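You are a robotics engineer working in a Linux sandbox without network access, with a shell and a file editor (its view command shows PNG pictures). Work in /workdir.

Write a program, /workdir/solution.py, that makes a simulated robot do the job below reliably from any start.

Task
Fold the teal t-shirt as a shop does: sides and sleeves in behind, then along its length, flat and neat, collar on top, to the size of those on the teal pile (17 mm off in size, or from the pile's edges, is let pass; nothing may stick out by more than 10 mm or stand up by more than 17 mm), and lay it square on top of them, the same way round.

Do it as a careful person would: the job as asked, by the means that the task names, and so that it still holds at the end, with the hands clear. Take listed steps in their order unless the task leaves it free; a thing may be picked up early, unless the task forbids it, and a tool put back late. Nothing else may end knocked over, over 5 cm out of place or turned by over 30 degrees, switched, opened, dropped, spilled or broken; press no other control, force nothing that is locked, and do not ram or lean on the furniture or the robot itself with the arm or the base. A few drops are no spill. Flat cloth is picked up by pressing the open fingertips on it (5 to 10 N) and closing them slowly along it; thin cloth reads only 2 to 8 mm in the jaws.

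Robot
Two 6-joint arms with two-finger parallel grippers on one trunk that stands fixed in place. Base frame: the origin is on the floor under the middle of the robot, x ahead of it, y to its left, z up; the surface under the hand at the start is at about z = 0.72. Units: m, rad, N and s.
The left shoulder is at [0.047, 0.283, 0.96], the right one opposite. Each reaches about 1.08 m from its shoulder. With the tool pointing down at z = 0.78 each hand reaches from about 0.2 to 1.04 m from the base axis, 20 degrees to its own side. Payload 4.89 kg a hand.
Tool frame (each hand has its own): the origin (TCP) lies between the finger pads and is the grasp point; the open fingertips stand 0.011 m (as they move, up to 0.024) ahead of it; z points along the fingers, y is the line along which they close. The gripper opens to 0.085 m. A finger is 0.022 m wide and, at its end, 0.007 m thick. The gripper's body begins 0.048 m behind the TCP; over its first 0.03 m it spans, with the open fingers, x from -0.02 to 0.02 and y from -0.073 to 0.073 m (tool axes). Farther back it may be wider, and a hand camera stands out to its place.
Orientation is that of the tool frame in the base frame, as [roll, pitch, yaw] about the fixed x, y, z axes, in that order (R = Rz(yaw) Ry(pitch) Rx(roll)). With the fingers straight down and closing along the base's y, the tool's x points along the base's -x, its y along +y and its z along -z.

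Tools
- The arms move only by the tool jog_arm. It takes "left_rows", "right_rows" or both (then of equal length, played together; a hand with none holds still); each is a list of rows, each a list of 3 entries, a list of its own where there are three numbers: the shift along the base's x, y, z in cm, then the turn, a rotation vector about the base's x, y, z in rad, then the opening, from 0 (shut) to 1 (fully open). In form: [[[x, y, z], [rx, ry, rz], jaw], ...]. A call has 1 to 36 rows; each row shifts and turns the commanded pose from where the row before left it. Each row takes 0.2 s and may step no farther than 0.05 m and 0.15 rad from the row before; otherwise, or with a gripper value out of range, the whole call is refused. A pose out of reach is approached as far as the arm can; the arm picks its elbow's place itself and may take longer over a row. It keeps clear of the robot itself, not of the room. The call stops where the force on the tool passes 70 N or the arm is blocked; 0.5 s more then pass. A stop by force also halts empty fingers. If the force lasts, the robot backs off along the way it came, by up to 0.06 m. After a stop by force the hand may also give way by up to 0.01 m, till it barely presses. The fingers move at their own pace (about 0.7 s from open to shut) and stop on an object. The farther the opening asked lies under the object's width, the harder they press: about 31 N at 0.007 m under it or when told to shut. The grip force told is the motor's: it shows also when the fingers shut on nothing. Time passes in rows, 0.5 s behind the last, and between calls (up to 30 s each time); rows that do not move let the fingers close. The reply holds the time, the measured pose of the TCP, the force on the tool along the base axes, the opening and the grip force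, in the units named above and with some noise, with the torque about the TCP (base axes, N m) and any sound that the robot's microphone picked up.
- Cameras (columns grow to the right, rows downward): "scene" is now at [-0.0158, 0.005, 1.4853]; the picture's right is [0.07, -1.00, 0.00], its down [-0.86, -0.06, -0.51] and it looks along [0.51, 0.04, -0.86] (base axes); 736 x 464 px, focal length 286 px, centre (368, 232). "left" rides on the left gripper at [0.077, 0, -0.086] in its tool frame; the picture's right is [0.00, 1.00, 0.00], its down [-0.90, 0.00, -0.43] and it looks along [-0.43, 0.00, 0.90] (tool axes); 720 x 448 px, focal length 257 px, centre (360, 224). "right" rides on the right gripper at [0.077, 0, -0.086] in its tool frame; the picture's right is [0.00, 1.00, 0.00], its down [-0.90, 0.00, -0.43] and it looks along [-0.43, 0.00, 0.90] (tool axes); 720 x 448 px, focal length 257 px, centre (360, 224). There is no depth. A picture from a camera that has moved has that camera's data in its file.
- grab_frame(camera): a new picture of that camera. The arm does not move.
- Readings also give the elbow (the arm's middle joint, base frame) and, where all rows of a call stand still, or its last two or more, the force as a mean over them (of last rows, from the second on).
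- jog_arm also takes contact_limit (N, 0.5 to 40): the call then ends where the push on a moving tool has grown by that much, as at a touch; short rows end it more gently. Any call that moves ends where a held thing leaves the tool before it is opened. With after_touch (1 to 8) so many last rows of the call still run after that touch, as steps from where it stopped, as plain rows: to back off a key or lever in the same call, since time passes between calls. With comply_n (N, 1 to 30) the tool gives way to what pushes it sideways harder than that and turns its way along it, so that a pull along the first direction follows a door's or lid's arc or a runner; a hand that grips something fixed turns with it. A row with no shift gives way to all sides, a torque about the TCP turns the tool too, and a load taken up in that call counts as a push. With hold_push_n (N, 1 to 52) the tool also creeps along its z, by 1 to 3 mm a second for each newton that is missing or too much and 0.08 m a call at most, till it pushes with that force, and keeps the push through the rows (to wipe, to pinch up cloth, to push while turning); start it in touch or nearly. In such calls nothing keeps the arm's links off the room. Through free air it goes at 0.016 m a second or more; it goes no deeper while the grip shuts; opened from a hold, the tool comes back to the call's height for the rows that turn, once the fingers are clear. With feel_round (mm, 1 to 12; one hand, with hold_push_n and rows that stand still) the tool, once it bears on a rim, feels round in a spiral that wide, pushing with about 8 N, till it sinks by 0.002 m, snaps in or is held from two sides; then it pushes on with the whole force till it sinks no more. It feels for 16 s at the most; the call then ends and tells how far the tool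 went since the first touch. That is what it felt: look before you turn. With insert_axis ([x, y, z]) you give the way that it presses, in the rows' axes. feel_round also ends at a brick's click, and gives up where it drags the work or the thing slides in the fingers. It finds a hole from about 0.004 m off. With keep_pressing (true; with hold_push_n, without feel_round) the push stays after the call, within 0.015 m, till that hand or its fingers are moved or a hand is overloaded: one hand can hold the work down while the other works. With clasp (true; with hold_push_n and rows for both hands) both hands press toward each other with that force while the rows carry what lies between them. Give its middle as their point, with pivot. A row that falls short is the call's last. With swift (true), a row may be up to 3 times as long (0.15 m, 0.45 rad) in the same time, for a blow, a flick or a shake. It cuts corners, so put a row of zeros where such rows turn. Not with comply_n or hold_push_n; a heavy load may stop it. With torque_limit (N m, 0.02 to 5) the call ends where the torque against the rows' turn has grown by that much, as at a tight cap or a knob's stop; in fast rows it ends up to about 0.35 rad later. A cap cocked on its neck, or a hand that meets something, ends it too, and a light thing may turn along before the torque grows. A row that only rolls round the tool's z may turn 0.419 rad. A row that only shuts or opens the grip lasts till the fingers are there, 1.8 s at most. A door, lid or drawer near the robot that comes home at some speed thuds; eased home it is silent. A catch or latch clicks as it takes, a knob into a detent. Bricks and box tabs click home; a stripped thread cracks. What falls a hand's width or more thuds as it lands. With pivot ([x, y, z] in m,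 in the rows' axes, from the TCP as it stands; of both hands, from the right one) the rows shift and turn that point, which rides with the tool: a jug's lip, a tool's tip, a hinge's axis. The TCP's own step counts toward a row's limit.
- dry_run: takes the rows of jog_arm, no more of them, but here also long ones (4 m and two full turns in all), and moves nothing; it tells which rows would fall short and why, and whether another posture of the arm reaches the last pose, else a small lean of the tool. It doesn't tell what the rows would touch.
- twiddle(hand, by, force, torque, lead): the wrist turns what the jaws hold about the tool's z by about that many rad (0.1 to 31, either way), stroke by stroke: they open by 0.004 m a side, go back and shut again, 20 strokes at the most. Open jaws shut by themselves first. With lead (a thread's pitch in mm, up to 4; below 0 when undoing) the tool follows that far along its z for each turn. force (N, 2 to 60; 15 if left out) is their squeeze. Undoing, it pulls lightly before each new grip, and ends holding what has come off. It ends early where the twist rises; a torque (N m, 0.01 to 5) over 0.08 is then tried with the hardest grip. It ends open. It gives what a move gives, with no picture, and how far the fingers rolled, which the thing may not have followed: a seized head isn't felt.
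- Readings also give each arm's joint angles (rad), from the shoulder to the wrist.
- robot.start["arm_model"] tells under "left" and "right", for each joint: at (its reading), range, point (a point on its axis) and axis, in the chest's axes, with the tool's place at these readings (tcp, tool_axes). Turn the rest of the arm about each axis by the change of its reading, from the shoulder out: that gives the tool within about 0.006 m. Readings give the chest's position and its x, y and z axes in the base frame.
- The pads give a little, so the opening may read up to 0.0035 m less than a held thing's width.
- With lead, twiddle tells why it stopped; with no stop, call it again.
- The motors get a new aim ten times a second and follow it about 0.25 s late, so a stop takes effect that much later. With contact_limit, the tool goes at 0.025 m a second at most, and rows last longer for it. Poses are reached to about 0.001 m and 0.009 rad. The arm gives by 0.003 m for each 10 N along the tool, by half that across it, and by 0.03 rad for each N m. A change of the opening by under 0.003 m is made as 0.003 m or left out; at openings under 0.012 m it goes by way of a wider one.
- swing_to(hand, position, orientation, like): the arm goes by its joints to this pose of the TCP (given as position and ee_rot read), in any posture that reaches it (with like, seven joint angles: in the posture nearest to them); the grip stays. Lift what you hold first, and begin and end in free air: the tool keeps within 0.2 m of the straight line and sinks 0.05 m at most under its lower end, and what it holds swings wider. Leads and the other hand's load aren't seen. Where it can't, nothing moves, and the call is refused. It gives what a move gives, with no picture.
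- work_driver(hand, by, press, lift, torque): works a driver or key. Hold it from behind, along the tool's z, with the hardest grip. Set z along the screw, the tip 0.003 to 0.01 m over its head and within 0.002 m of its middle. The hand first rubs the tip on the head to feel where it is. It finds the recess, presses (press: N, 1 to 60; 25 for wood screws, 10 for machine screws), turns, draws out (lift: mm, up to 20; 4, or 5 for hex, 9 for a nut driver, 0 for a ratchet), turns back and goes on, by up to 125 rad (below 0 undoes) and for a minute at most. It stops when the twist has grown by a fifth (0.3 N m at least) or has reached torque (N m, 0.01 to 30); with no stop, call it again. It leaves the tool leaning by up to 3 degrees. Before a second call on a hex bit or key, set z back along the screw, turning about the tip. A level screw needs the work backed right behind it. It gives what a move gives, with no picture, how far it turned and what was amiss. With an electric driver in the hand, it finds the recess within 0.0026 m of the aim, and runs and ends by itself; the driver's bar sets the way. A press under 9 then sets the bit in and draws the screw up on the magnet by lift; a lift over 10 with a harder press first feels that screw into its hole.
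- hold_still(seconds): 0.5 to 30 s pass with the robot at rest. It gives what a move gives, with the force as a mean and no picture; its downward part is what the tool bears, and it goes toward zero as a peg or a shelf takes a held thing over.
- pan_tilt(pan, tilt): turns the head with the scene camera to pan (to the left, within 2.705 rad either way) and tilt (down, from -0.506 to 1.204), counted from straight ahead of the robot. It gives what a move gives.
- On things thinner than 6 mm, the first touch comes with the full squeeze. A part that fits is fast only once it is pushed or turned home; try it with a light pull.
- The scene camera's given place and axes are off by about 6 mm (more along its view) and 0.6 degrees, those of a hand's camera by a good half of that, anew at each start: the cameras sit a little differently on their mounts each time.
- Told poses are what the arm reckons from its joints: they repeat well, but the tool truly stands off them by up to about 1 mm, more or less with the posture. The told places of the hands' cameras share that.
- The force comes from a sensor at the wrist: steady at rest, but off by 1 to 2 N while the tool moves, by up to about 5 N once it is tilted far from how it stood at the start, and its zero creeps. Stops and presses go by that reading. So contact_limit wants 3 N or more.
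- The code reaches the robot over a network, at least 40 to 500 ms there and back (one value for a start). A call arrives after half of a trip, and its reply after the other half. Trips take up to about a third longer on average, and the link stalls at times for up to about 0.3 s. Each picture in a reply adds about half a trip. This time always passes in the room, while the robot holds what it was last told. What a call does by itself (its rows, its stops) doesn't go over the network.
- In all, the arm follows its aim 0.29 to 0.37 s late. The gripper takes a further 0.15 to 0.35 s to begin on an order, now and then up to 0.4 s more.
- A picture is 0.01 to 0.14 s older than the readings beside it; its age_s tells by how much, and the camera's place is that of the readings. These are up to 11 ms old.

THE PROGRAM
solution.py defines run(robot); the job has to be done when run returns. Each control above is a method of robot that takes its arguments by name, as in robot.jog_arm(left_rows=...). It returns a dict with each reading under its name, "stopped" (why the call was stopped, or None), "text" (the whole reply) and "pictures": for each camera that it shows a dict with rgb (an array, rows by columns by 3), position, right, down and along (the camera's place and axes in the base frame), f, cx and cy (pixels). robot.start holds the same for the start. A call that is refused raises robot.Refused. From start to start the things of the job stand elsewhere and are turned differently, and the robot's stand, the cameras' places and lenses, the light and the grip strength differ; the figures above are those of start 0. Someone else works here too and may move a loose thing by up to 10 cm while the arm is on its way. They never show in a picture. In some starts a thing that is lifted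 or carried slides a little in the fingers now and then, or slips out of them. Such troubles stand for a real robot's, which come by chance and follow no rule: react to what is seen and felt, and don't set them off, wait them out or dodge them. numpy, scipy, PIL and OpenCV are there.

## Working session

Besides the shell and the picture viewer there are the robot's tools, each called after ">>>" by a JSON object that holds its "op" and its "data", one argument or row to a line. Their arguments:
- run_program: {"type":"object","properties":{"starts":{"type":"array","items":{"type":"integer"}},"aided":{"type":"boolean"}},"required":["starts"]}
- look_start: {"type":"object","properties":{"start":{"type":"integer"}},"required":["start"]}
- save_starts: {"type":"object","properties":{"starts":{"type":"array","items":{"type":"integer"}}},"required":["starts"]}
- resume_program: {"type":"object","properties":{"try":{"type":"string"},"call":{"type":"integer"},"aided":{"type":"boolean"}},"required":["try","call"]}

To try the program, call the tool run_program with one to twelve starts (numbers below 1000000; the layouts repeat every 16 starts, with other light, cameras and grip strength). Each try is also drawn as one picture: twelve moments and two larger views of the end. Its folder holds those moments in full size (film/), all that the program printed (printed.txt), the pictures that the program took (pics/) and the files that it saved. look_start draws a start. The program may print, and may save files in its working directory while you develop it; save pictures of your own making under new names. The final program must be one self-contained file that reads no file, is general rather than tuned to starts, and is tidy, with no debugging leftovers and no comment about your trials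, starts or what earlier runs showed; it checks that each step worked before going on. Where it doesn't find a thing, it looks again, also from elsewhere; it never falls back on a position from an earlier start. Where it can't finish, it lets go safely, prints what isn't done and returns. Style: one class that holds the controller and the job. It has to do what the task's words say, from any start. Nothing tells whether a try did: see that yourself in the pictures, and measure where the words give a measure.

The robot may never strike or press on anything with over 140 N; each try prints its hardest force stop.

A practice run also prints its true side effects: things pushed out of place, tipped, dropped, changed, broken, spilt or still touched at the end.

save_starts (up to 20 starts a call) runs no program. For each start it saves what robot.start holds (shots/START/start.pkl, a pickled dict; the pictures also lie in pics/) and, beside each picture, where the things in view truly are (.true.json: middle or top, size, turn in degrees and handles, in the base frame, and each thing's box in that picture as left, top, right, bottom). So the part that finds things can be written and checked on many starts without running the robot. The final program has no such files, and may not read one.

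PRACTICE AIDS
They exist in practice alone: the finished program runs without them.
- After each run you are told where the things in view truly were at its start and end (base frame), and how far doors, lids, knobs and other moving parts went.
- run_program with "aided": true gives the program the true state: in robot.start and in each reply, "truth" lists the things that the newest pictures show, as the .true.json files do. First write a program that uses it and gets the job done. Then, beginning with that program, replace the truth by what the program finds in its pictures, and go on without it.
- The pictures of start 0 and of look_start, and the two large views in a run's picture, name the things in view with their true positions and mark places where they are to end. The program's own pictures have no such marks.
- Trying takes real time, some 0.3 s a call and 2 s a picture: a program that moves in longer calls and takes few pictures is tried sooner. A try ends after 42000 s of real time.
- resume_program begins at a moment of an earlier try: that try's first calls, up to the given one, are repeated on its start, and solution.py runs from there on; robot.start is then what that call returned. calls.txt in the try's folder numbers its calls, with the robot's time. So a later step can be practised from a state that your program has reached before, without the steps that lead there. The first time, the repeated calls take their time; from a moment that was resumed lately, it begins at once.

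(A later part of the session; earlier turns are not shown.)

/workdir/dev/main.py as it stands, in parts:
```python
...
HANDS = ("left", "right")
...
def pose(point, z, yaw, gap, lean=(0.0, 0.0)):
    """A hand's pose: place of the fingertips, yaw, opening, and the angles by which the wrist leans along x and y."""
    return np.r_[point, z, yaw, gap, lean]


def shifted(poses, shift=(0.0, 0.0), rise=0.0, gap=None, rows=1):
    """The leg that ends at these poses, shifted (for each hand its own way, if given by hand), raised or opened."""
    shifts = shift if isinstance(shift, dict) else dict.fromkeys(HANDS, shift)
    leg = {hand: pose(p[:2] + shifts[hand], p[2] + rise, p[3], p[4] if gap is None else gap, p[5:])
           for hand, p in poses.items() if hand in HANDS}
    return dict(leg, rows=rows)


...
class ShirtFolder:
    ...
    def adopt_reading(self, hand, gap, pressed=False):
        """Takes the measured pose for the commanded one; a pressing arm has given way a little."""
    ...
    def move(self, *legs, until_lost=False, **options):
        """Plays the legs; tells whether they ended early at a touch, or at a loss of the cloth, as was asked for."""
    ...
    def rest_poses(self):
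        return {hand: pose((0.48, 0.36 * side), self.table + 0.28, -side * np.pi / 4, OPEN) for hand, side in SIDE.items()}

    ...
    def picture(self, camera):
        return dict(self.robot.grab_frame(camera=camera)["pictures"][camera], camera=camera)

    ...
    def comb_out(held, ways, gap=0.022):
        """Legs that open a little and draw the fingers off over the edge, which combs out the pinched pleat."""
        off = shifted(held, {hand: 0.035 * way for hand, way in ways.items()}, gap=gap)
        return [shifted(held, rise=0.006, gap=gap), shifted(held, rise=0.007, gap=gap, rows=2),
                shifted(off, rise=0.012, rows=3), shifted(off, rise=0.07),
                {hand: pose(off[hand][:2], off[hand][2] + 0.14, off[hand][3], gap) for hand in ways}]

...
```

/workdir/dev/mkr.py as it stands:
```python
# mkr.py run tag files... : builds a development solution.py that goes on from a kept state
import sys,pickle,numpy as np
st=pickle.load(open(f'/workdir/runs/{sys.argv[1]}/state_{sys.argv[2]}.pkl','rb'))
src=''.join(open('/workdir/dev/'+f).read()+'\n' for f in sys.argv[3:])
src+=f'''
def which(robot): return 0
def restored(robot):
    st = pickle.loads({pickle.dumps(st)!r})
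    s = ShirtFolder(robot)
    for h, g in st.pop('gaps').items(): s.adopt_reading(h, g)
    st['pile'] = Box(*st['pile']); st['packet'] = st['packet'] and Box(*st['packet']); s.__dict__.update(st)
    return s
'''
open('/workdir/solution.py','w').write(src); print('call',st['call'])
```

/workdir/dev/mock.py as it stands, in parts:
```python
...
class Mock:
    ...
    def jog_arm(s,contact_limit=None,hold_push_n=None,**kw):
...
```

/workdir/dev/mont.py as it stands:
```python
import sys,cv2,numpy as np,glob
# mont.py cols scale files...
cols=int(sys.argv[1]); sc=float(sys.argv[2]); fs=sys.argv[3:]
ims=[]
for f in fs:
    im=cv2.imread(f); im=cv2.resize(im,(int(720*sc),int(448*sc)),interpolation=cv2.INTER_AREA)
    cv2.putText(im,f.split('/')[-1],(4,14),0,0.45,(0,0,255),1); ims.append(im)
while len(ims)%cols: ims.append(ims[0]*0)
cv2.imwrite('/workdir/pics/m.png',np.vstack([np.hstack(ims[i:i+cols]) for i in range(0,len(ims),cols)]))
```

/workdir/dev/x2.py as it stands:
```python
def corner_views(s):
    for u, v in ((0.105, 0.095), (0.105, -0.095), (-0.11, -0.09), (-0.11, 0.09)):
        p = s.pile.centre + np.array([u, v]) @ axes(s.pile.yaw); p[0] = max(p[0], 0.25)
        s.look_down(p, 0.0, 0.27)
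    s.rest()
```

```bash
cd /workdir; sed -E "s/'centre.*'top_z'/top_z/" runs/032_start6/printed.txt | cut -c1-200 | head -12; python3 dev/mont.py 2 0.75 $(ls runs/032_start6/pics/*.png | tail -4)
```

```text
#1 jog_arm  t=106.0 real=22  | l [0.5518, -0.0528, 0.8933] F[-0.5, -0.3, -0.5] g0.0217 0.1 | r [0.2951, 0.0462, 0.8934] F[0.3, 0.4, 1.1] g0.022 0.1
#2 grab_frame  t=None real=23 
   TRUE {top_z: 0.875, 'own_corners': [[0.227, -0.105, 0.722], [0.259, 0.048, 0.738], [0.581, -0.054, 0.866], [0.555, -0.245, 0.722]], 'lies_open': 0.7, 'neck': [0.681, -0.01, 0.722]}
#3 grab_frame  t=None real=26 
   TRUE {top_z: 0.875, 'own_corners': [[0.227, -0.105, 0.722], [0.259, 0.048, 0.738], [0.581, -0.054, 0.866], [0.555, -0.245, 0.722]], 'lies_open': 0.7, 'neck': [0.681, -0.01, 0.722]}
#4 jog_arm  t=108.6 real=34  | l [0.5515, 0.0501, 0.924] F[-0.5, -0.1, -0.1] g0.0374 0.1 | r [0.2951, -0.0555, 0.9246] F[-0.8, 0.6, 1.8] g0.0381 0.0
#5 grab_frame  t=None real=35 
   TRUE {top_z: 0.76, 'own_corners': [[0.227, -0.105, 0.722], [0.259, 0.048, 0.738], [0.52, 0.027, 0.759], [0.555, -0.245, 0.722]], 'lies_open': 0.71, 'neck': [0.681, -0.01, 0.722]}
#6 jog_arm rest t=112.7 real=37  | l [0.48, 0.3595, 1.011] F[-0.6, -0.4, -0.2] g0.0851 0.1 | r [0.48, -0.3604, 1.0102] F[0.0, 0.1, 0.6] g0.0847 0.0
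#7 grab_frame  t=None real=37 
   TRUE {top_z: 0.76, 'own_corners': [[0.227, -0.105, 0.722], [0.259, 0.048, 0.738], [0.52, 0.027, 0.759], [0.555, -0.245, 0.722]], 'lies_open': 0.71, 'neck': [0.681, -0.01, 0.722]}
                                                                                                                                                                                                        
```

View /workdir/pics/m.png

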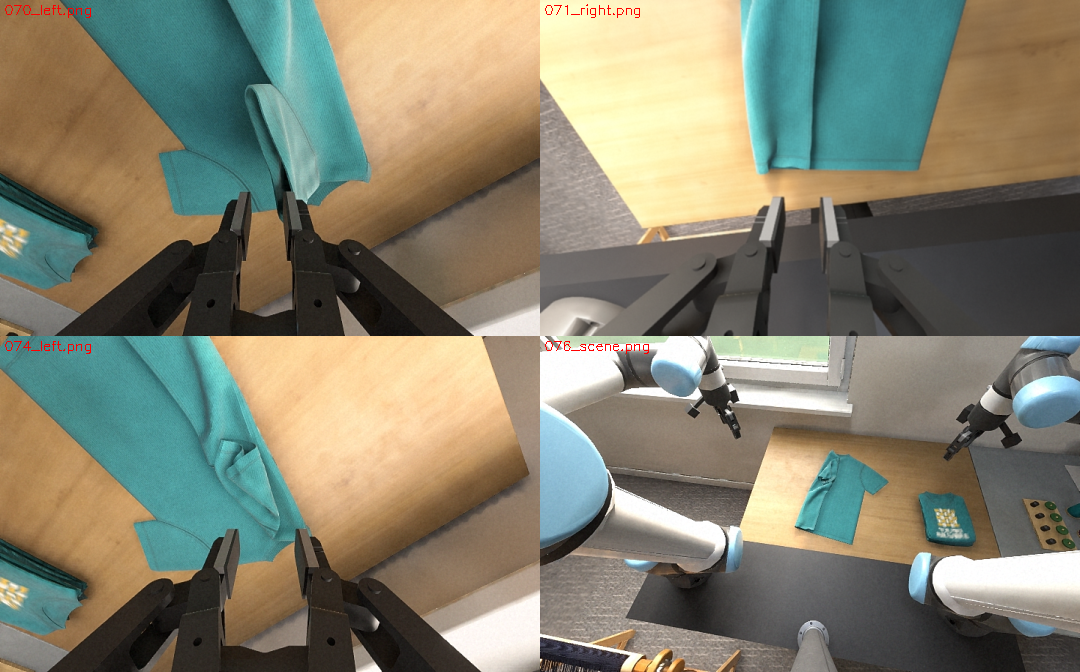

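```bash
cd /workdir/dev; cat > r3.py <<'E'
def experiment(robot, k):
    s = restored(robot)
    for h in HANDS: s.adopt_reading(h, 0)
    ways = {h: p[5:] / np.linalg.norm(p[5:]) for h, p in s.poses.items()}
    legs = s.comb_out(s.poses, ways)
    s.picture('left')
    s.move(*legs[:2]); s.picture('left')
    s.move(legs[2]); s.picture('left')
    s.move(shifted(legs[2], rise=0.02)); s.picture('left')
    s.move(shifted(legs[2], {h: 0.015 * w for h, w in ways.items()}, rise=0.033, gap=0.06, rows=3)); s.picture('left')
    s.move({h: pose(p[:2], p[2], p[3], p[4]) for h, p in s.poses.items()}); s.picture('left')
E
cd ..; python3 dev/mkr.py 031_start6 survey main.py trace.py x2.py r3.py; cat > dev/crop.py <<'E'
import sys,cv2,glob,numpy as np
d=sorted(glob.glob('/workdir/runs/*'))[-1]; L=[l for l in open(d+'/printed.txt') if 'TRUE' in l]; F=sorted(glob.glob(d+'/pics/*.png'))[-len(L):]
import ast
for l in L: t=ast.literal_eval(l.split('TRUE ')[1]); print(t['top_z'],t['own_corners'][2],end=' | ')
ims=[cv2.imread(f)[90:390,210:510] for f in F]
while len(ims)%3: ims.append(ims[0]*0)
cv2.imwrite('/workdir/pics/m.png',np.vstack([np.hstack(ims[i:i+3]) for i in range(0,len(ims),3)]))
E
```

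```text
call 46
```

>>> {"op": "resume_program", "data": {
  "try": "031_start6",
  "call": 53,
  "aided": true
}}

```text
start 6: the program ran to its end; ended at 112 s after 11 calls; force stops 0; side effects: class tee is still touched; picture: runs/033_start6/film.png
truly, at the start (base frame, m): teal t-shirt middle [0.472, 0.02, 0.722], its own corners (two of the hem, then the upper outer ends) [[0.217, -0.107, 0.722], [0.27, 0.222, 0.722], [0.626, 0.25, 0.723], [0.545, -0.248, 0.723]], the middle of its top edge [0.672, -0.013, 0.722], 100% lying open; folded teal t-shirt middle [0.394, -0.455, 0.751], turned -86.0 degrees; folded teal t-shirt middle [0.396, -0.461, 0.73], turned -88.0 degrees
truly, at the end (base frame, m): teal t-shirt middle [0.475, -0.014, 0.725], its own corners (two of the hem, then the upper outer ends) [[0.227, -0.105, 0.722], [0.26, 0.069, 0.737], [0.584, -0.051, 0.77], [0.555, -0.245, 0.722]], the middle of its top edge [0.681, -0.01, 0.722], 77% lying open; folded teal t-shirt middle [0.394, -0.455, 0.751], turned -86.0 degrees; folded teal t-shirt middle [0.396, -0.461, 0.73], turned -88.0 degrees
```

```bash
cd /workdir; python3 dev/crop.py
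```

```text
0.759 [0.594, -0.035, 0.731] | 0.752 [0.597, -0.032, 0.743] | 0.759 [0.58, -0.052, 0.75] | 0.779 [0.58, -0.053, 0.769] | 0.804 [0.578, -0.054, 0.792] | 0.78 [0.584, -0.05, 0.77] | 
```

View /workdir/pics/m.png

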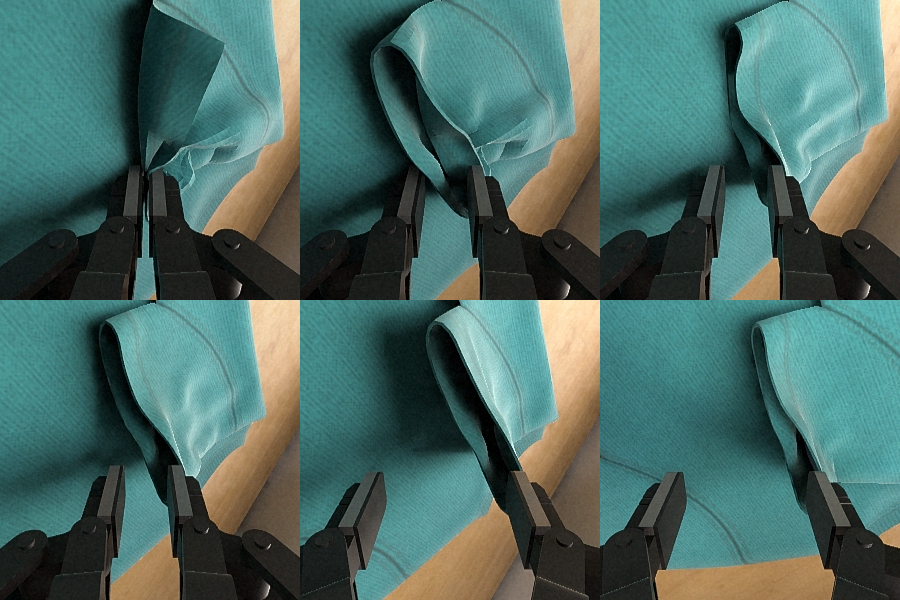

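```bash
cd /workdir/dev; cat > r3.py <<'E'
def experiment(robot, k):
    s = restored(robot)
    for h in HANDS: s.adopt_reading(h, 0)
    ways = {h: p[5:] / np.linalg.norm(p[5:]) for h, p in s.poses.items()}
    legs = s.comb_out(s.poses, ways); w = ways['left']; n = np.array([-w[1], w[0]])
    s.move(*legs[:3], shifted(legs[2], rise=0.02)); b = {'left': s.poses['left']}
    s.move(shifted(b, rows=25)); s.picture('left')
    up = [[0, 0, 4], [0, 0, 0], 0.26]; dn = [[0, 0, -4], [0, 0, 0], 0.26]; z = [[0, 0, 0], [0, 0, 0], 0.26]
    robot.jog_arm(left_rows=[up, z, dn, z] * 3, swift=True); s.picture('left')
    s.move(shifted(b, -0.035 * w), b); s.picture('left')
    s.move(shifted(b, -0.02 * w + 0.02 * n), shifted(b, -0.02 * w - 0.02 * n), b); s.picture('left')
    t = lambda a: {'left': b['left'] + np.r_[-0.02 * w, 0, a, 0, 0, 0]}
    s.move(t(0.5), t(-0.5), b); s.picture('left')
    s.move(shifted(b, -0.03 * w, rise=0.05)); s.picture('left')
    s.move(shifted(b, -0.06 * w, rise=0.08)); s.picture('left')
    s.move(shifted(b, -0.09 * w, rise=0.10)); s.picture('left')
    s.move(shifted(b, -0.12 * w, rise=0.11)); s.picture('left')
E
cd ..; python3 dev/mkr.py 031_start6 survey main.py trace.py x2.py r3.py
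```

```text
call 46
```

>>> {"op": "resume_program", "data": {
  "try": "031_start6",
  "call": 53,
  "aided": true
}}

```text
start 6: the program ran to its end; ended at 129 s after 19 calls; force stops 0; side effects: class tee is still touched; picture: runs/034_start6/film.png
truly, at the start (base frame, m): teal t-shirt middle [0.472, 0.02, 0.722], its own corners (two of the hem, then the upper outer ends) [[0.217, -0.107, 0.722], [0.27, 0.222, 0.722], [0.626, 0.25, 0.723], [0.545, -0.248, 0.723]], the middle of its top edge [0.672, -0.013, 0.722], 100% lying open; folded teal t-shirt middle [0.394, -0.455, 0.751], turned -86.0 degrees; folded teal t-shirt middle [0.396, -0.461, 0.73], turned -88.0 degrees
truly, at the end (base frame, m): teal t-shirt middle [0.491, -0.011, 0.74], its own corners (two of the hem, then the upper outer ends) [[0.229, -0.092, 0.722], [0.317, 0.026, 0.737], [0.655, 0.031, 0.875], [0.555, -0.245, 0.722]], the middle of its top edge [0.681, -0.01, 0.722], 72% lying open
```

```bash
cd /workdir; python3 dev/crop.py
```

```text
0.778 [0.58, -0.052, 0.769] | 0.778 [0.577, -0.059, 0.768] | 0.777 [0.577, -0.06, 0.768] | 0.777 [0.577, -0.059, 0.768] | 0.777 [0.578, -0.059, 0.768] | 0.827 [0.596, -0.036, 0.817] | 0.857 [0.616, -0.013, 0.846] | 0.877 [0.635, 0.009, 0.866] | 0.886 [0.655, 0.031, 0.875] | 
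```

```bash
cd /workdir/dev; cat > r3.py <<'E'
def experiment(robot, k):
    s = restored(robot)
    for h in HANDS: s.adopt_reading(h, 0)
    ways = {h: p[5:] / np.linalg.norm(p[5:]) for h, p in s.poses.items()}
    legs = s.comb_out(s.poses, ways); w = ways['left']; n = np.array([-w[1], w[0]])
    s.move(*legs[:3], shifted(legs[2], rise=0.025)); p = s.poses['left']; inner = p[:2] - 0.02 * w
    s.move({'right': shifted(s.poses, rise=0.1)['right']}, {'right': s.rest_poses()['right']})
    at = lambda gap, z, along=0, lean=0, rows=1: {'left': pose(inner + (gap / 2 + along) * w, s.table + z, p[3], gap, lean * w), 'rows': rows}
    s.move(at(0.022, 0.06), at(0.085, 0.06, rows=5), {'rows': 3}); s.picture('left')
    s.move(at(0.0, 0.06, rows=5), {'rows': 3}, at(0.04, 0.06, rows=3), {'rows': 3}); s.picture('left')
    s.move(at(0.04, 0.06, lean=-0.5), {'rows': 3}); s.picture('left')
    s.move(at(0.04, 0.02, -0.02), at(0.04, 0.005, -0.02, rows=3)); s.move({}, {}, at(0.04, 0.005, 0.02, rows=5), hold_push_n=2); s.move(at(0.04, 0.06)); s.picture('left')
    for z in (0.1, 0.14, 0.18): s.move(at(0.04, z, -0.05)); s.picture('left')
E
cd ..; python3 dev/mkr.py 031_start6 survey main.py trace.py x2.py r3.py
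```

```text
call 46
```

>>> {"op": "resume_program", "data": {
  "try": "031_start6",
  "call": 53,
  "aided": true
}}

```text
start 6: the program ran to its end; ended at 106 s after 2 calls; force stops 0; side effects: class tee is still touched; picture: runs/035_start6/film.png
truly, at the start (base frame, m): teal t-shirt middle [0.472, 0.02, 0.722], its own corners (two of the hem, then the upper outer ends) [[0.217, -0.107, 0.722], [0.27, 0.222, 0.722], [0.626, 0.25, 0.723], [0.545, -0.248, 0.723]], the middle of its top edge [0.672, -0.013, 0.722], 100% lying open; folded teal t-shirt middle [0.394, -0.455, 0.751], turned -86.0 degrees; folded teal t-shirt middle [0.396, -0.461, 0.73], turned -88.0 degrees
truly, at the end (base frame, m): teal t-shirt middle [0.476, -0.012, 0.725], its own corners (two of the hem, then the upper outer ends) [[0.227, -0.105, 0.722], [0.26, 0.069, 0.737], [0.579, -0.052, 0.774], [0.555, -0.245, 0.722]], the middle of its top edge [0.681, -0.01, 0.722], 77% lying open; folded teal t-shirt middle [0.394, -0.455, 0.751], turned -86.0 degrees; folded teal t-shirt middle [0.396, -0.461, 0.73], turned -88.0 degrees
```

```bash
cd /workdir; python3 dev/crop.py
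```

```text
Traceback (most recent call last):
  File "/workdir/dev/crop.py", line 7, in <module>
    cv2.imwrite('/workdir/pics/m.png',np.vstack([np.hstack(ims[i:i+3]) for i in range(0,len(ims),3)]))
                                      ~~~~~~~~~^^^^^^^^^^^^^^^^^^^^^^^^^^^^^^^^^^^^^^^^^^^^^^^^^^^^^^
ValueError: need at least one array to concatenate
```

```bash
cd /workdir; ls; ls dev; wc -l dev/main.py; sed -n 1,330p dev/main.py
```

```text
__pycache__
dev
pics
runs
shots
solution.py
start0
air.py
arm.py
arm2.py
armfit.npy
base.py
crop.py
e1.py
e10.py
e11.py
e12.py
e2.py
e3.py
e4.py
e5.py
e6.py
e7.py
e8.py
e9.py
fit.py
fit2.py
fit3.py
lib1.py
main.py
main_v1.py
main_v2.py
main_v3.py
mk.py
mkr.py
mock.py
mont.py
pick.py
r1.py
r2.py
r3.py
s2.py
s3.py
s4.py
sill.py
sum.py
t1.py
t10.py
t11.py
t12.py
t2.py
t3.py
t4.py
t5.py
t6.py
t7.py
t8.py
t9.py
trace.py
tv.py
tv2.py
util.py
vision.py
x1.py
x2.py
900 dev/main.py
"""Folds a t-shirt that lies back up, as a shop does, and lays it collar up on the pile beside it.

Both hands fold each side in, and then the hem up to the collar. The packet, still face down, is spun half round on the
table, lifted by its fold and laid over onto the pile, where it is nudged square and patted flat.
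Lengths are in metres and angles in radians; places are in the base frame unless the shirt's own axes are named.
"""
from collections import namedtuple
from itertools import chain, product

import cv2
import numpy as np
from scipy import ndimage
from scipy.optimize import least_squares
from scipy.spatial import cKDTree
from scipy.spatial.distance import cdist
from scipy.spatial.transform import Rotation

HANDS = ("left", "right")
SIDE = {"left": 1, "right": -1}
UP = np.array([0.0, 0.0, 1.0])
FINGERS_DOWN = np.diag([-1.0, 1.0, -1.0])
OPEN = 0.085

# Where the inner finger stands, the way from it to the cloth's edge, and the hand's yaw.
Grip = namedtuple("Grip", "point out yaw")
# Folded cloth seen from above: its rectangle, whose yaw points to the collar, and the points seen along its edge.
Box = namedtuple("Box", "centre yaw length width edge")


def heading(yaw):
    return np.array([np.cos(yaw), np.sin(yaw)])


def axes(yaw):
    """Rows: the directions ahead and to the left of a heading."""
    return np.array([heading(yaw), heading(yaw + np.pi / 2)])


def wrap(angle):
    return (angle + np.pi) % (2 * np.pi) - np.pi


def pose(point, z, yaw, gap, lean=(0.0, 0.0)):
    """A hand's pose: place of the fingertips, yaw, opening, and the angles by which the wrist leans along x and y."""
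    return np.r_[point, z, yaw, gap, lean]


def shifted(poses, shift=(0.0, 0.0), rise=0.0, gap=None, rows=1):
    """The leg that ends at these poses, shifted (for each hand its own way, if given by hand), raised or opened."""
    shifts = shift if isinstance(shift, dict) else dict.fromkeys(HANDS, shift)
    leg = {hand: pose(p[:2] + shifts[hand], p[2] + rise, p[3], p[4] if gap is None else gap, p[5:])
           for hand, p in poses.items() if hand in HANDS}
    return dict(leg, rows=rows)


def outline_distance(points, corners):
    """Distance of each point from a clockwise polygon, negative inside it."""
    sides = np.roll(corners, -1, 0) - corners
    offset = points[:, None] - corners
    along = np.clip((offset * sides).sum(2) / (sides * sides).sum(1), 0, 1)
    distance = np.linalg.norm(offset - along[..., None] * sides, axis=2)
    i, k = np.arange(len(points)), distance.argmin(1)
    return distance[i, k] * np.sign(offset[i, k, 1] * sides[k, 0] - offset[i, k, 0] * sides[k, 1])


class ShirtFolder:
    # Rough cut of half a t-shirt (along it from the hem, across from its middle); it is fitted to the pictures.
    CUT = np.array([[0.0, 0.165], [0.265, 0.165], [0.25, 0.205], [0.34, 0.26],
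                    [0.40, 0.16], [0.438, 0.067], [0.45, 0.054], [0.435, 0.023]])
    HEM, ARMPIT, CUFF_LOW, CUFF_HIGH, SHOULDER, NECK_SIDE, NECK_POINT, NAPE = range(8)

    # The robot
    MOUNT_EDGE = 0.17                  # its mounting plate reaches this far ahead
    UPPER_ARM, FOREARM = 0.425, 0.392
    ARM_OFFSET = 0.134                 # of the wrist, sideways from the shoulder's upright axis
    HAND = 0.266                       # from the wrist to the fingertips
    NEAREST, FARTHEST = 0.28, 0.808    # of the wrist from the shoulder
    APART = 0.02                       # room kept between the arms

    # The cloth
    CLOTH = 0.003                      # thickness of the open shirt
    BITE = 0.032                       # how far inside an edge the inner finger stands
    DRAWN = 0.005                      # how far a pinch draws the open shirt toward the hands
    TUCK = np.array([0.0085, 0.003])   # side folds lie this far inside the pile's width, at the hem and at the sleeve
    BULGE = np.array([0.001, -0.004])  # and this far outside the line over which the hands carry them
    HEM_SPAN, FOLD_SPAN = 0.065, 0.07  # of each hand from the shirt's middle line, on the hem and on the fold
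    FOLD_BITE = 0.035

    GRID = 0.004                       # cell of the top view
    TRIES = 6                          # for each step of the job
    LET_PASS, STICK_OUT = 0.017, 0.010

    def __init__(self, robot):
        self.robot = robot
        self.reply = robot.start
        chest, chest_axes = np.array(self.reply["chest position"]), np.array(self.reply["chest axes"])
        self.shoulder = {hand: chest + self.reply["arm_model"][hand]["point"][0] @ chest_axes for hand in HANDS}
        self.mount_error = {camera: np.zeros(6) for camera in ("scene",) + HANDS}
        self.table = 0.72
        self.far_limit = None                                     # the table is known to be free this far ahead
        self.origin, self.yaw, self.cut = None, None, self.CUT    # middle of the hem, way to the collar, shape
        self.packet = None
        self.pile, self.pile_top = None, None
        self.poses = {}
        for hand in HANDS:
            self.adopt_reading(hand, OPEN)

    # ---- moving ----

    @staticmethod
    def finger_length(gap):
        """How far the fingertips stand ahead of the TCP; they swing on a parallelogram."""
        return 0.024 - 0.057 + np.sqrt(0.057 ** 2 - (gap / 2 - 0.006) ** 2)

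    def tcp(self, p):
        turn = Rotation.from_rotvec([-p[6], p[5], 0]) * Rotation.from_rotvec(p[3] * UP)
        frame = turn.as_matrix() @ FINGERS_DOWN
        return p[:3] - frame[:, 2] * self.finger_length(p[4]), frame

    def adopt_reading(self, hand, gap, pressed=False):
        """Takes the measured pose for the commanded one; a pressing arm has given way a little."""
        position = np.array(self.reply[hand + "_position"])
        frame = Rotation.from_euler("xyz", self.reply[hand + "_ee_rot"]).as_matrix()
        if pressed:
            position[2] -= 0.00035 * max(self.reply[hand + "_contact_force"][2], 0)
        lean = -frame[:2, 2]
        lean = lean * np.arccos(np.clip(-frame[2, 2], -1, 1)) / max(np.linalg.norm(lean), 1e-9)
        upright = Rotation.from_rotvec([lean[1], -lean[0], 0]).as_matrix() @ frame
        joints = self.reply[hand + "_joint angles"]
        wound = SIDE[hand] * (joints[6] - joints[0])
        yaw = wound + wrap(np.arctan2(-upright[1, 0], -upright[0, 0]) - wound)
        tip = position + frame[:, 2] * self.finger_length(gap)
        self.poses[hand] = pose(tip[:2], tip[2], yaw, gap, lean)

    def path(self, legs):
        """Cuts legs into steps of one row each. A leg gives poses by hand and may give its least number of "rows"."""
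        hands = [hand for hand in HANDS if any(hand in leg for leg in legs)]
        steps = [{hand: self.poses[hand] for hand in hands}]
        for leg in legs:
            start = steps[-1]
            change = {hand: leg.get(hand, start[hand]) - start[hand] for hand in hands}
            count = leg.get("rows", 1)
            for c in change.values():
                turn = np.hypot(c[3], np.linalg.norm(c[5:]))
                count = max(count, (np.linalg.norm(c[:3]) + 0.024 * turn + 0.3 * abs(c[4])) / 0.044, turn / 0.125)
            for share in np.linspace(0, 1, int(np.ceil(count)) + 1)[1:]:
                steps.append({hand: start[hand] + share * change[hand] for hand in hands})
        return steps

    def rows(self, steps):
        rows = {}
        for hand in steps[0]:
            places = [self.tcp(step[hand]) for step in steps]
            rows[hand + "_rows"] = [
                [(100 * (new[0] - old[0])).tolist(), Rotation.from_matrix(new[1] @ old[1].T).as_rotvec().tolist(),
                 float(np.clip(step[hand][4] / OPEN, 0, 1))] for old, new, step in zip(places, places[1:], steps[1:])]
        return rows

    def move(self, *legs, until_lost=False, **options):
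        """Plays the legs; tells whether they ended early at a touch, or at a loss of the cloth, as was asked for."""
        steps = self.path(legs)
        while len(steps) > 1:
            part = steps[:37]
            self.reply = self.robot.jog_arm(**self.rows(part), **options)
            stopped = self.reply["stopped"] or ("out of reach" if "out of reach" in self.reply["text"] else "")
            reached = len(part) - 1
            if stopped:
                reached = min(range(1, len(part)), key=lambda i: sum(
                    np.linalg.norm(self.tcp(p)[0] - self.reply[hand + "_position"]) for hand, p in part[i].items()))
            self.poses.update(part[reached])
            if stopped or options:
                for hand, p in part[reached].items():
                    self.adopt_reading(hand, p[4], pressed=bool(options))
            lost = "left the tool" in stopped
            if (stopped and "contact_limit" in options) or (lost and until_lost):
                return True
            if stopped and not lost:
                raise RuntimeError("a move ended early: " + stopped)
            steps = self.path(steps[reached:]) if lost else steps[reached:]
        return False

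    def rest_poses(self):
        return {hand: pose((0.48, 0.36 * side), self.table + 0.28, -side * np.pi / 4, OPEN) for hand, side in SIDE.items()}

    def rest(self):
        """Takes the hands out of the way, each to its own side first, so that the arms don't meet."""
        goal = self.rest_poses()
        self.move({hand: np.r_[p[0], (p[1:] + goal[hand][1:]) / 2] for hand, p in self.poses.items()}, goal)

    def feel_height(self, hand, point, highest, lowest):
        over = {hand: pose(point, highest, self.poses[hand][3], 0.03)}
        self.move(shifted(over, rise=0.1), over, {"rows": 2})
        touched = self.move(shifted(over, rise=lowest - highest, rows=(highest - lowest) / 0.0025), contact_limit=4)
        height = self.reply[hand + "_position"][2] - self.finger_length(0.03)
        self.move(shifted(over, rise=0.1))
        if not touched:
            raise RuntimeError("no surface was felt where one was seen")
        return height

    # ---- what the arms can reach ----

    def falling_short(self, legs):
        """The hands that would not get through these legs, each of which is tried as one long row."""
        halfway = {hand: (self.poses[hand] + legs[0][hand]) / 2 for hand in HANDS}
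        text = self.robot.dry_run(**self.rows([self.poses, halfway] + legs))["text"]
        return [hand for hand in HANDS if hand + " hand would fall short" in text or "other arm" in text]

    def lean_limit(self, hand, point, way):
        """How far the wrist may lean along a way before it comes too near its shoulder; below 0 it has to lean back."""
        leans = np.arange(-0.6, 1.0, 0.01)
        wrists = point + self.HAND * np.sin(leans)[:, None] * way
        near = np.linalg.norm(wrists - self.shoulder[hand][:2], axis=1) < self.NEAREST + 0.025 * np.maximum(leans, 0)
        entering = near[1:] & ~near[:-1]
        return leans[entering.argmax()] if entering.any() else leans[-1]

    def upright(self, hand, point, z, yaw, gap):
        """The pose at a point whose wrist leans ahead no more than the shoulder asks for."""
        lean = 0.05 - self.lean_limit(hand, point, heading(np.pi))
        return {hand: pose(point, z, yaw, gap, (max(lean, 0), 0))}

    def arm_shape(self, hand, p):
        """Spheres (middles, radii) round an arm's shoulder, wrist and hand, and how far the pose is inside its reach."""
        tool_x, tool_y, down = self.tcp(p)[1].T
        shoulder, wrist = self.shoulder[hand], p[:3] - self.HAND * down
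        x, y, _ = wrist - shoulder
        turn = np.arctan2(y, x) + SIDE[hand] * np.arcsin(min(self.ARM_OFFSET / np.hypot(x, y), 1))
        inward = np.r_[heading(turn - SIDE[hand] * np.pi / 2), 0]
        link = SIDE[hand] * np.cross(inward, down)
        link /= np.linalg.norm(link)
        joint = wrist - 0.1 * link
        span = np.linalg.norm(joint - shoulder - self.ARM_OFFSET * inward)
        bend = (span ** 2 + self.UPPER_ARM ** 2 - self.FOREARM ** 2) / (2 * self.UPPER_ARM * span)
        slope = np.arcsin((joint[2] - shoulder[2]) / span) + np.arccos(min(bend, 1))
        housing = shoulder + 0.038 * np.r_[np.cos(slope) * heading(turn), np.sin(slope)]
        knuckles, camera = wrist + 0.162 * down, wrist + 0.144 * down + 0.079 * tool_x
        starts, ends, radii = zip((housing + 0.05 * inward, housing + 0.127 * inward, 0.09),
                                  (joint - 0.12 * inward, joint - 0.026 * inward, 0.064),
                                  (joint - 0.042 * link, joint + 0.06 * link, 0.034),
                                  (wrist - 0.03 * down, wrist + 0.145 * down, 0.033),
                                  (knuckles - 0.026 * tool_y, knuckles + 0.026 * tool_y, 0.058),
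                                  (camera - 0.013 * tool_y, camera + 0.013 * tool_y, 0.042))
        inside = min(self.FARTHEST - span, np.hypot(x, y) - self.NEAREST, p[0] - p[4] / 2 - self.MOUNT_EDGE - 0.02)
        return np.linspace(starts, ends, 7).reshape(-1, 3), np.tile(radii, 7), inside

    def lack_of_room(self, legs):
        """By how much the arms overstep their reach, or come too near each other, at the worst of these legs."""
        lack = 0.0
        for leg in legs:
            middles, radii, inside = zip(*(self.arm_shape(hand, leg[hand]) for hand in HANDS))
            apart = (cdist(*middles) - np.add.outer(*radii)).min()
            lack = max(lack, -min(inside), self.APART - apart)
        return lack

    # ---- seeing ----

    def picture(self, camera):
        return dict(self.robot.grab_frame(camera=camera)["pictures"][camera], camera=camera)

    def look_down(self, point, yaw, height, hand="right"):
        """A picture from straight above a point, the other hand out of the way."""
        above = pose(point + 0.045 * heading(yaw), self.table + height, yaw, OPEN, 0.25 * heading(yaw))
        self.move({**self.rest_poses(), hand: above}, {"rows": 2})
        for each in HANDS:
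            self.adopt_reading(each, OPEN)
        return self.picture(hand)

    def looks_about(self):
        """Pictures of the table, taken as they are asked for: from the head, turned this way and that, then from the hands."""
        self.rest()
        yield self.picture("scene")
        for pan in (0.5, -0.5, 0.0):
            self.robot.pan_tilt(pan=pan, tilt=1.0)
            yield self.picture("scene")
        for hand in HANDS:
            yield self.look_down(np.array([0.45, 0.2 * SIDE[hand]]), -SIDE[hand] * np.pi / 2, 0.42, hand)

    def camera(self, picture, error=None):
        """Place and axes of the camera that took a picture, corrected for how it sits on its mount."""
        error = self.mount_error[picture["camera"]] if error is None else error
        frame = np.array([picture["right"], picture["down"], picture["along"]]).T
        return picture["position"] + frame @ error[:3], frame @ Rotation.from_rotvec(error[3:]).as_matrix()

    def on_plane(self, picture, pixels, z, error=None):
        place, frame = self.camera(picture, error)
        rays = np.c_[(pixels - (picture["cx"], picture["cy"])) / picture["f"], np.ones(len(pixels))] @ frame.T
        return (place + rays * (z - place[2]) / np.minimum(rays[:, 2:], -1e-3))[:, :2]

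    def project(self, picture, points, z):
        place, frame = self.camera(picture)
        seen = (np.insert(points, 2, z, axis=-1) - place) @ frame
        return picture["f"] * seen[..., :2] / np.maximum(seen[..., 2:], 1e-3) + (picture["cx"] - 0.5, picture["cy"] - 0.5)

    @staticmethod
    def teal_mask(rgb):
        r, g, b = np.moveaxis(cv2.GaussianBlur(rgb.astype(np.float32), (0, 0), 0.8), 2, 0)
        mask = (g - r > 0.12 * (g + r) + 3) & (np.abs(b - g) < 0.6 * (g - r) + 2)
        mask = cv2.morphologyEx(mask.astype(np.uint8), cv2.MORPH_OPEN, np.ones((3, 3), np.uint8))
        return ndimage.binary_fill_holes(mask).astype(np.uint8)

    def top_view(self, picture):
        """A grid of places on the table, and which of them the picture shows teal."""
        cells = np.moveaxis(np.mgrid[-0.1:1.1:self.GRID, -0.9:0.9:self.GRID], 0, -1)
        pixels = self.project(picture, cells, self.table).astype(np.float32)
        teal = cv2.remap(self.teal_mask(picture["rgb"]), pixels, None, cv2.INTER_NEAREST)
        return cells, teal * (cells[..., 0] > self.MOUNT_EDGE)

    def edge_pixels(self, picture):
        """For each teal patch, the sub-pixel points where it borders on the wooden top."""
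        mask, image = self.teal_mask(picture["rgb"]), picture["rgb"].astype(np.float32)
        steps = np.linspace(-3, 3, 25)
        patches = []
        for contour in cv2.findContours(mask, cv2.RETR_EXTERNAL, cv2.CHAIN_APPROX_NONE)[0]:
            if len(contour) < 80:
                continue
            line = ndimage.gaussian_filter1d(contour[:, 0].astype(float), 1.5, axis=0, mode="wrap")
            tangent = np.roll(line, -2, 0) - np.roll(line, 2, 0)
            normal = np.c_[-tangent[:, 1], tangent[:, 0]] / (np.linalg.norm(tangent, axis=1)[:, None] + 1e-9)
            across = (line[:, None] + steps[None, :, None] * normal[:, None]).astype(np.float32)
            r, g, b = np.moveaxis(cv2.remap(image, across[..., 0], across[..., 1], cv2.INTER_LINEAR), 2, 0)
            teal = (g + b) / 2 - r
            inside = np.clip((teal - teal[:, -1:]) / np.maximum(teal[:, :1] - teal[:, -1:], 1), 0, 1).mean(1)
            points = line + normal * (6.25 * (inside - 0.5) + 0.6)[:, None] + 0.5
            wood = r[:, -1] - b[:, -1] > 0.11 * (r[:, -1] + b[:, -1]) + 4
            framed = ((points > 5) & (points < np.array(mask.shape[::-1]) - 5)).all(1)
            if (wood & framed).sum() > 20:
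                patches.append(points[wood & framed])
        return patches

    def edges(self, pictures, z):
        """All edges of cloth in these pictures, taken to lie at one height."""
```

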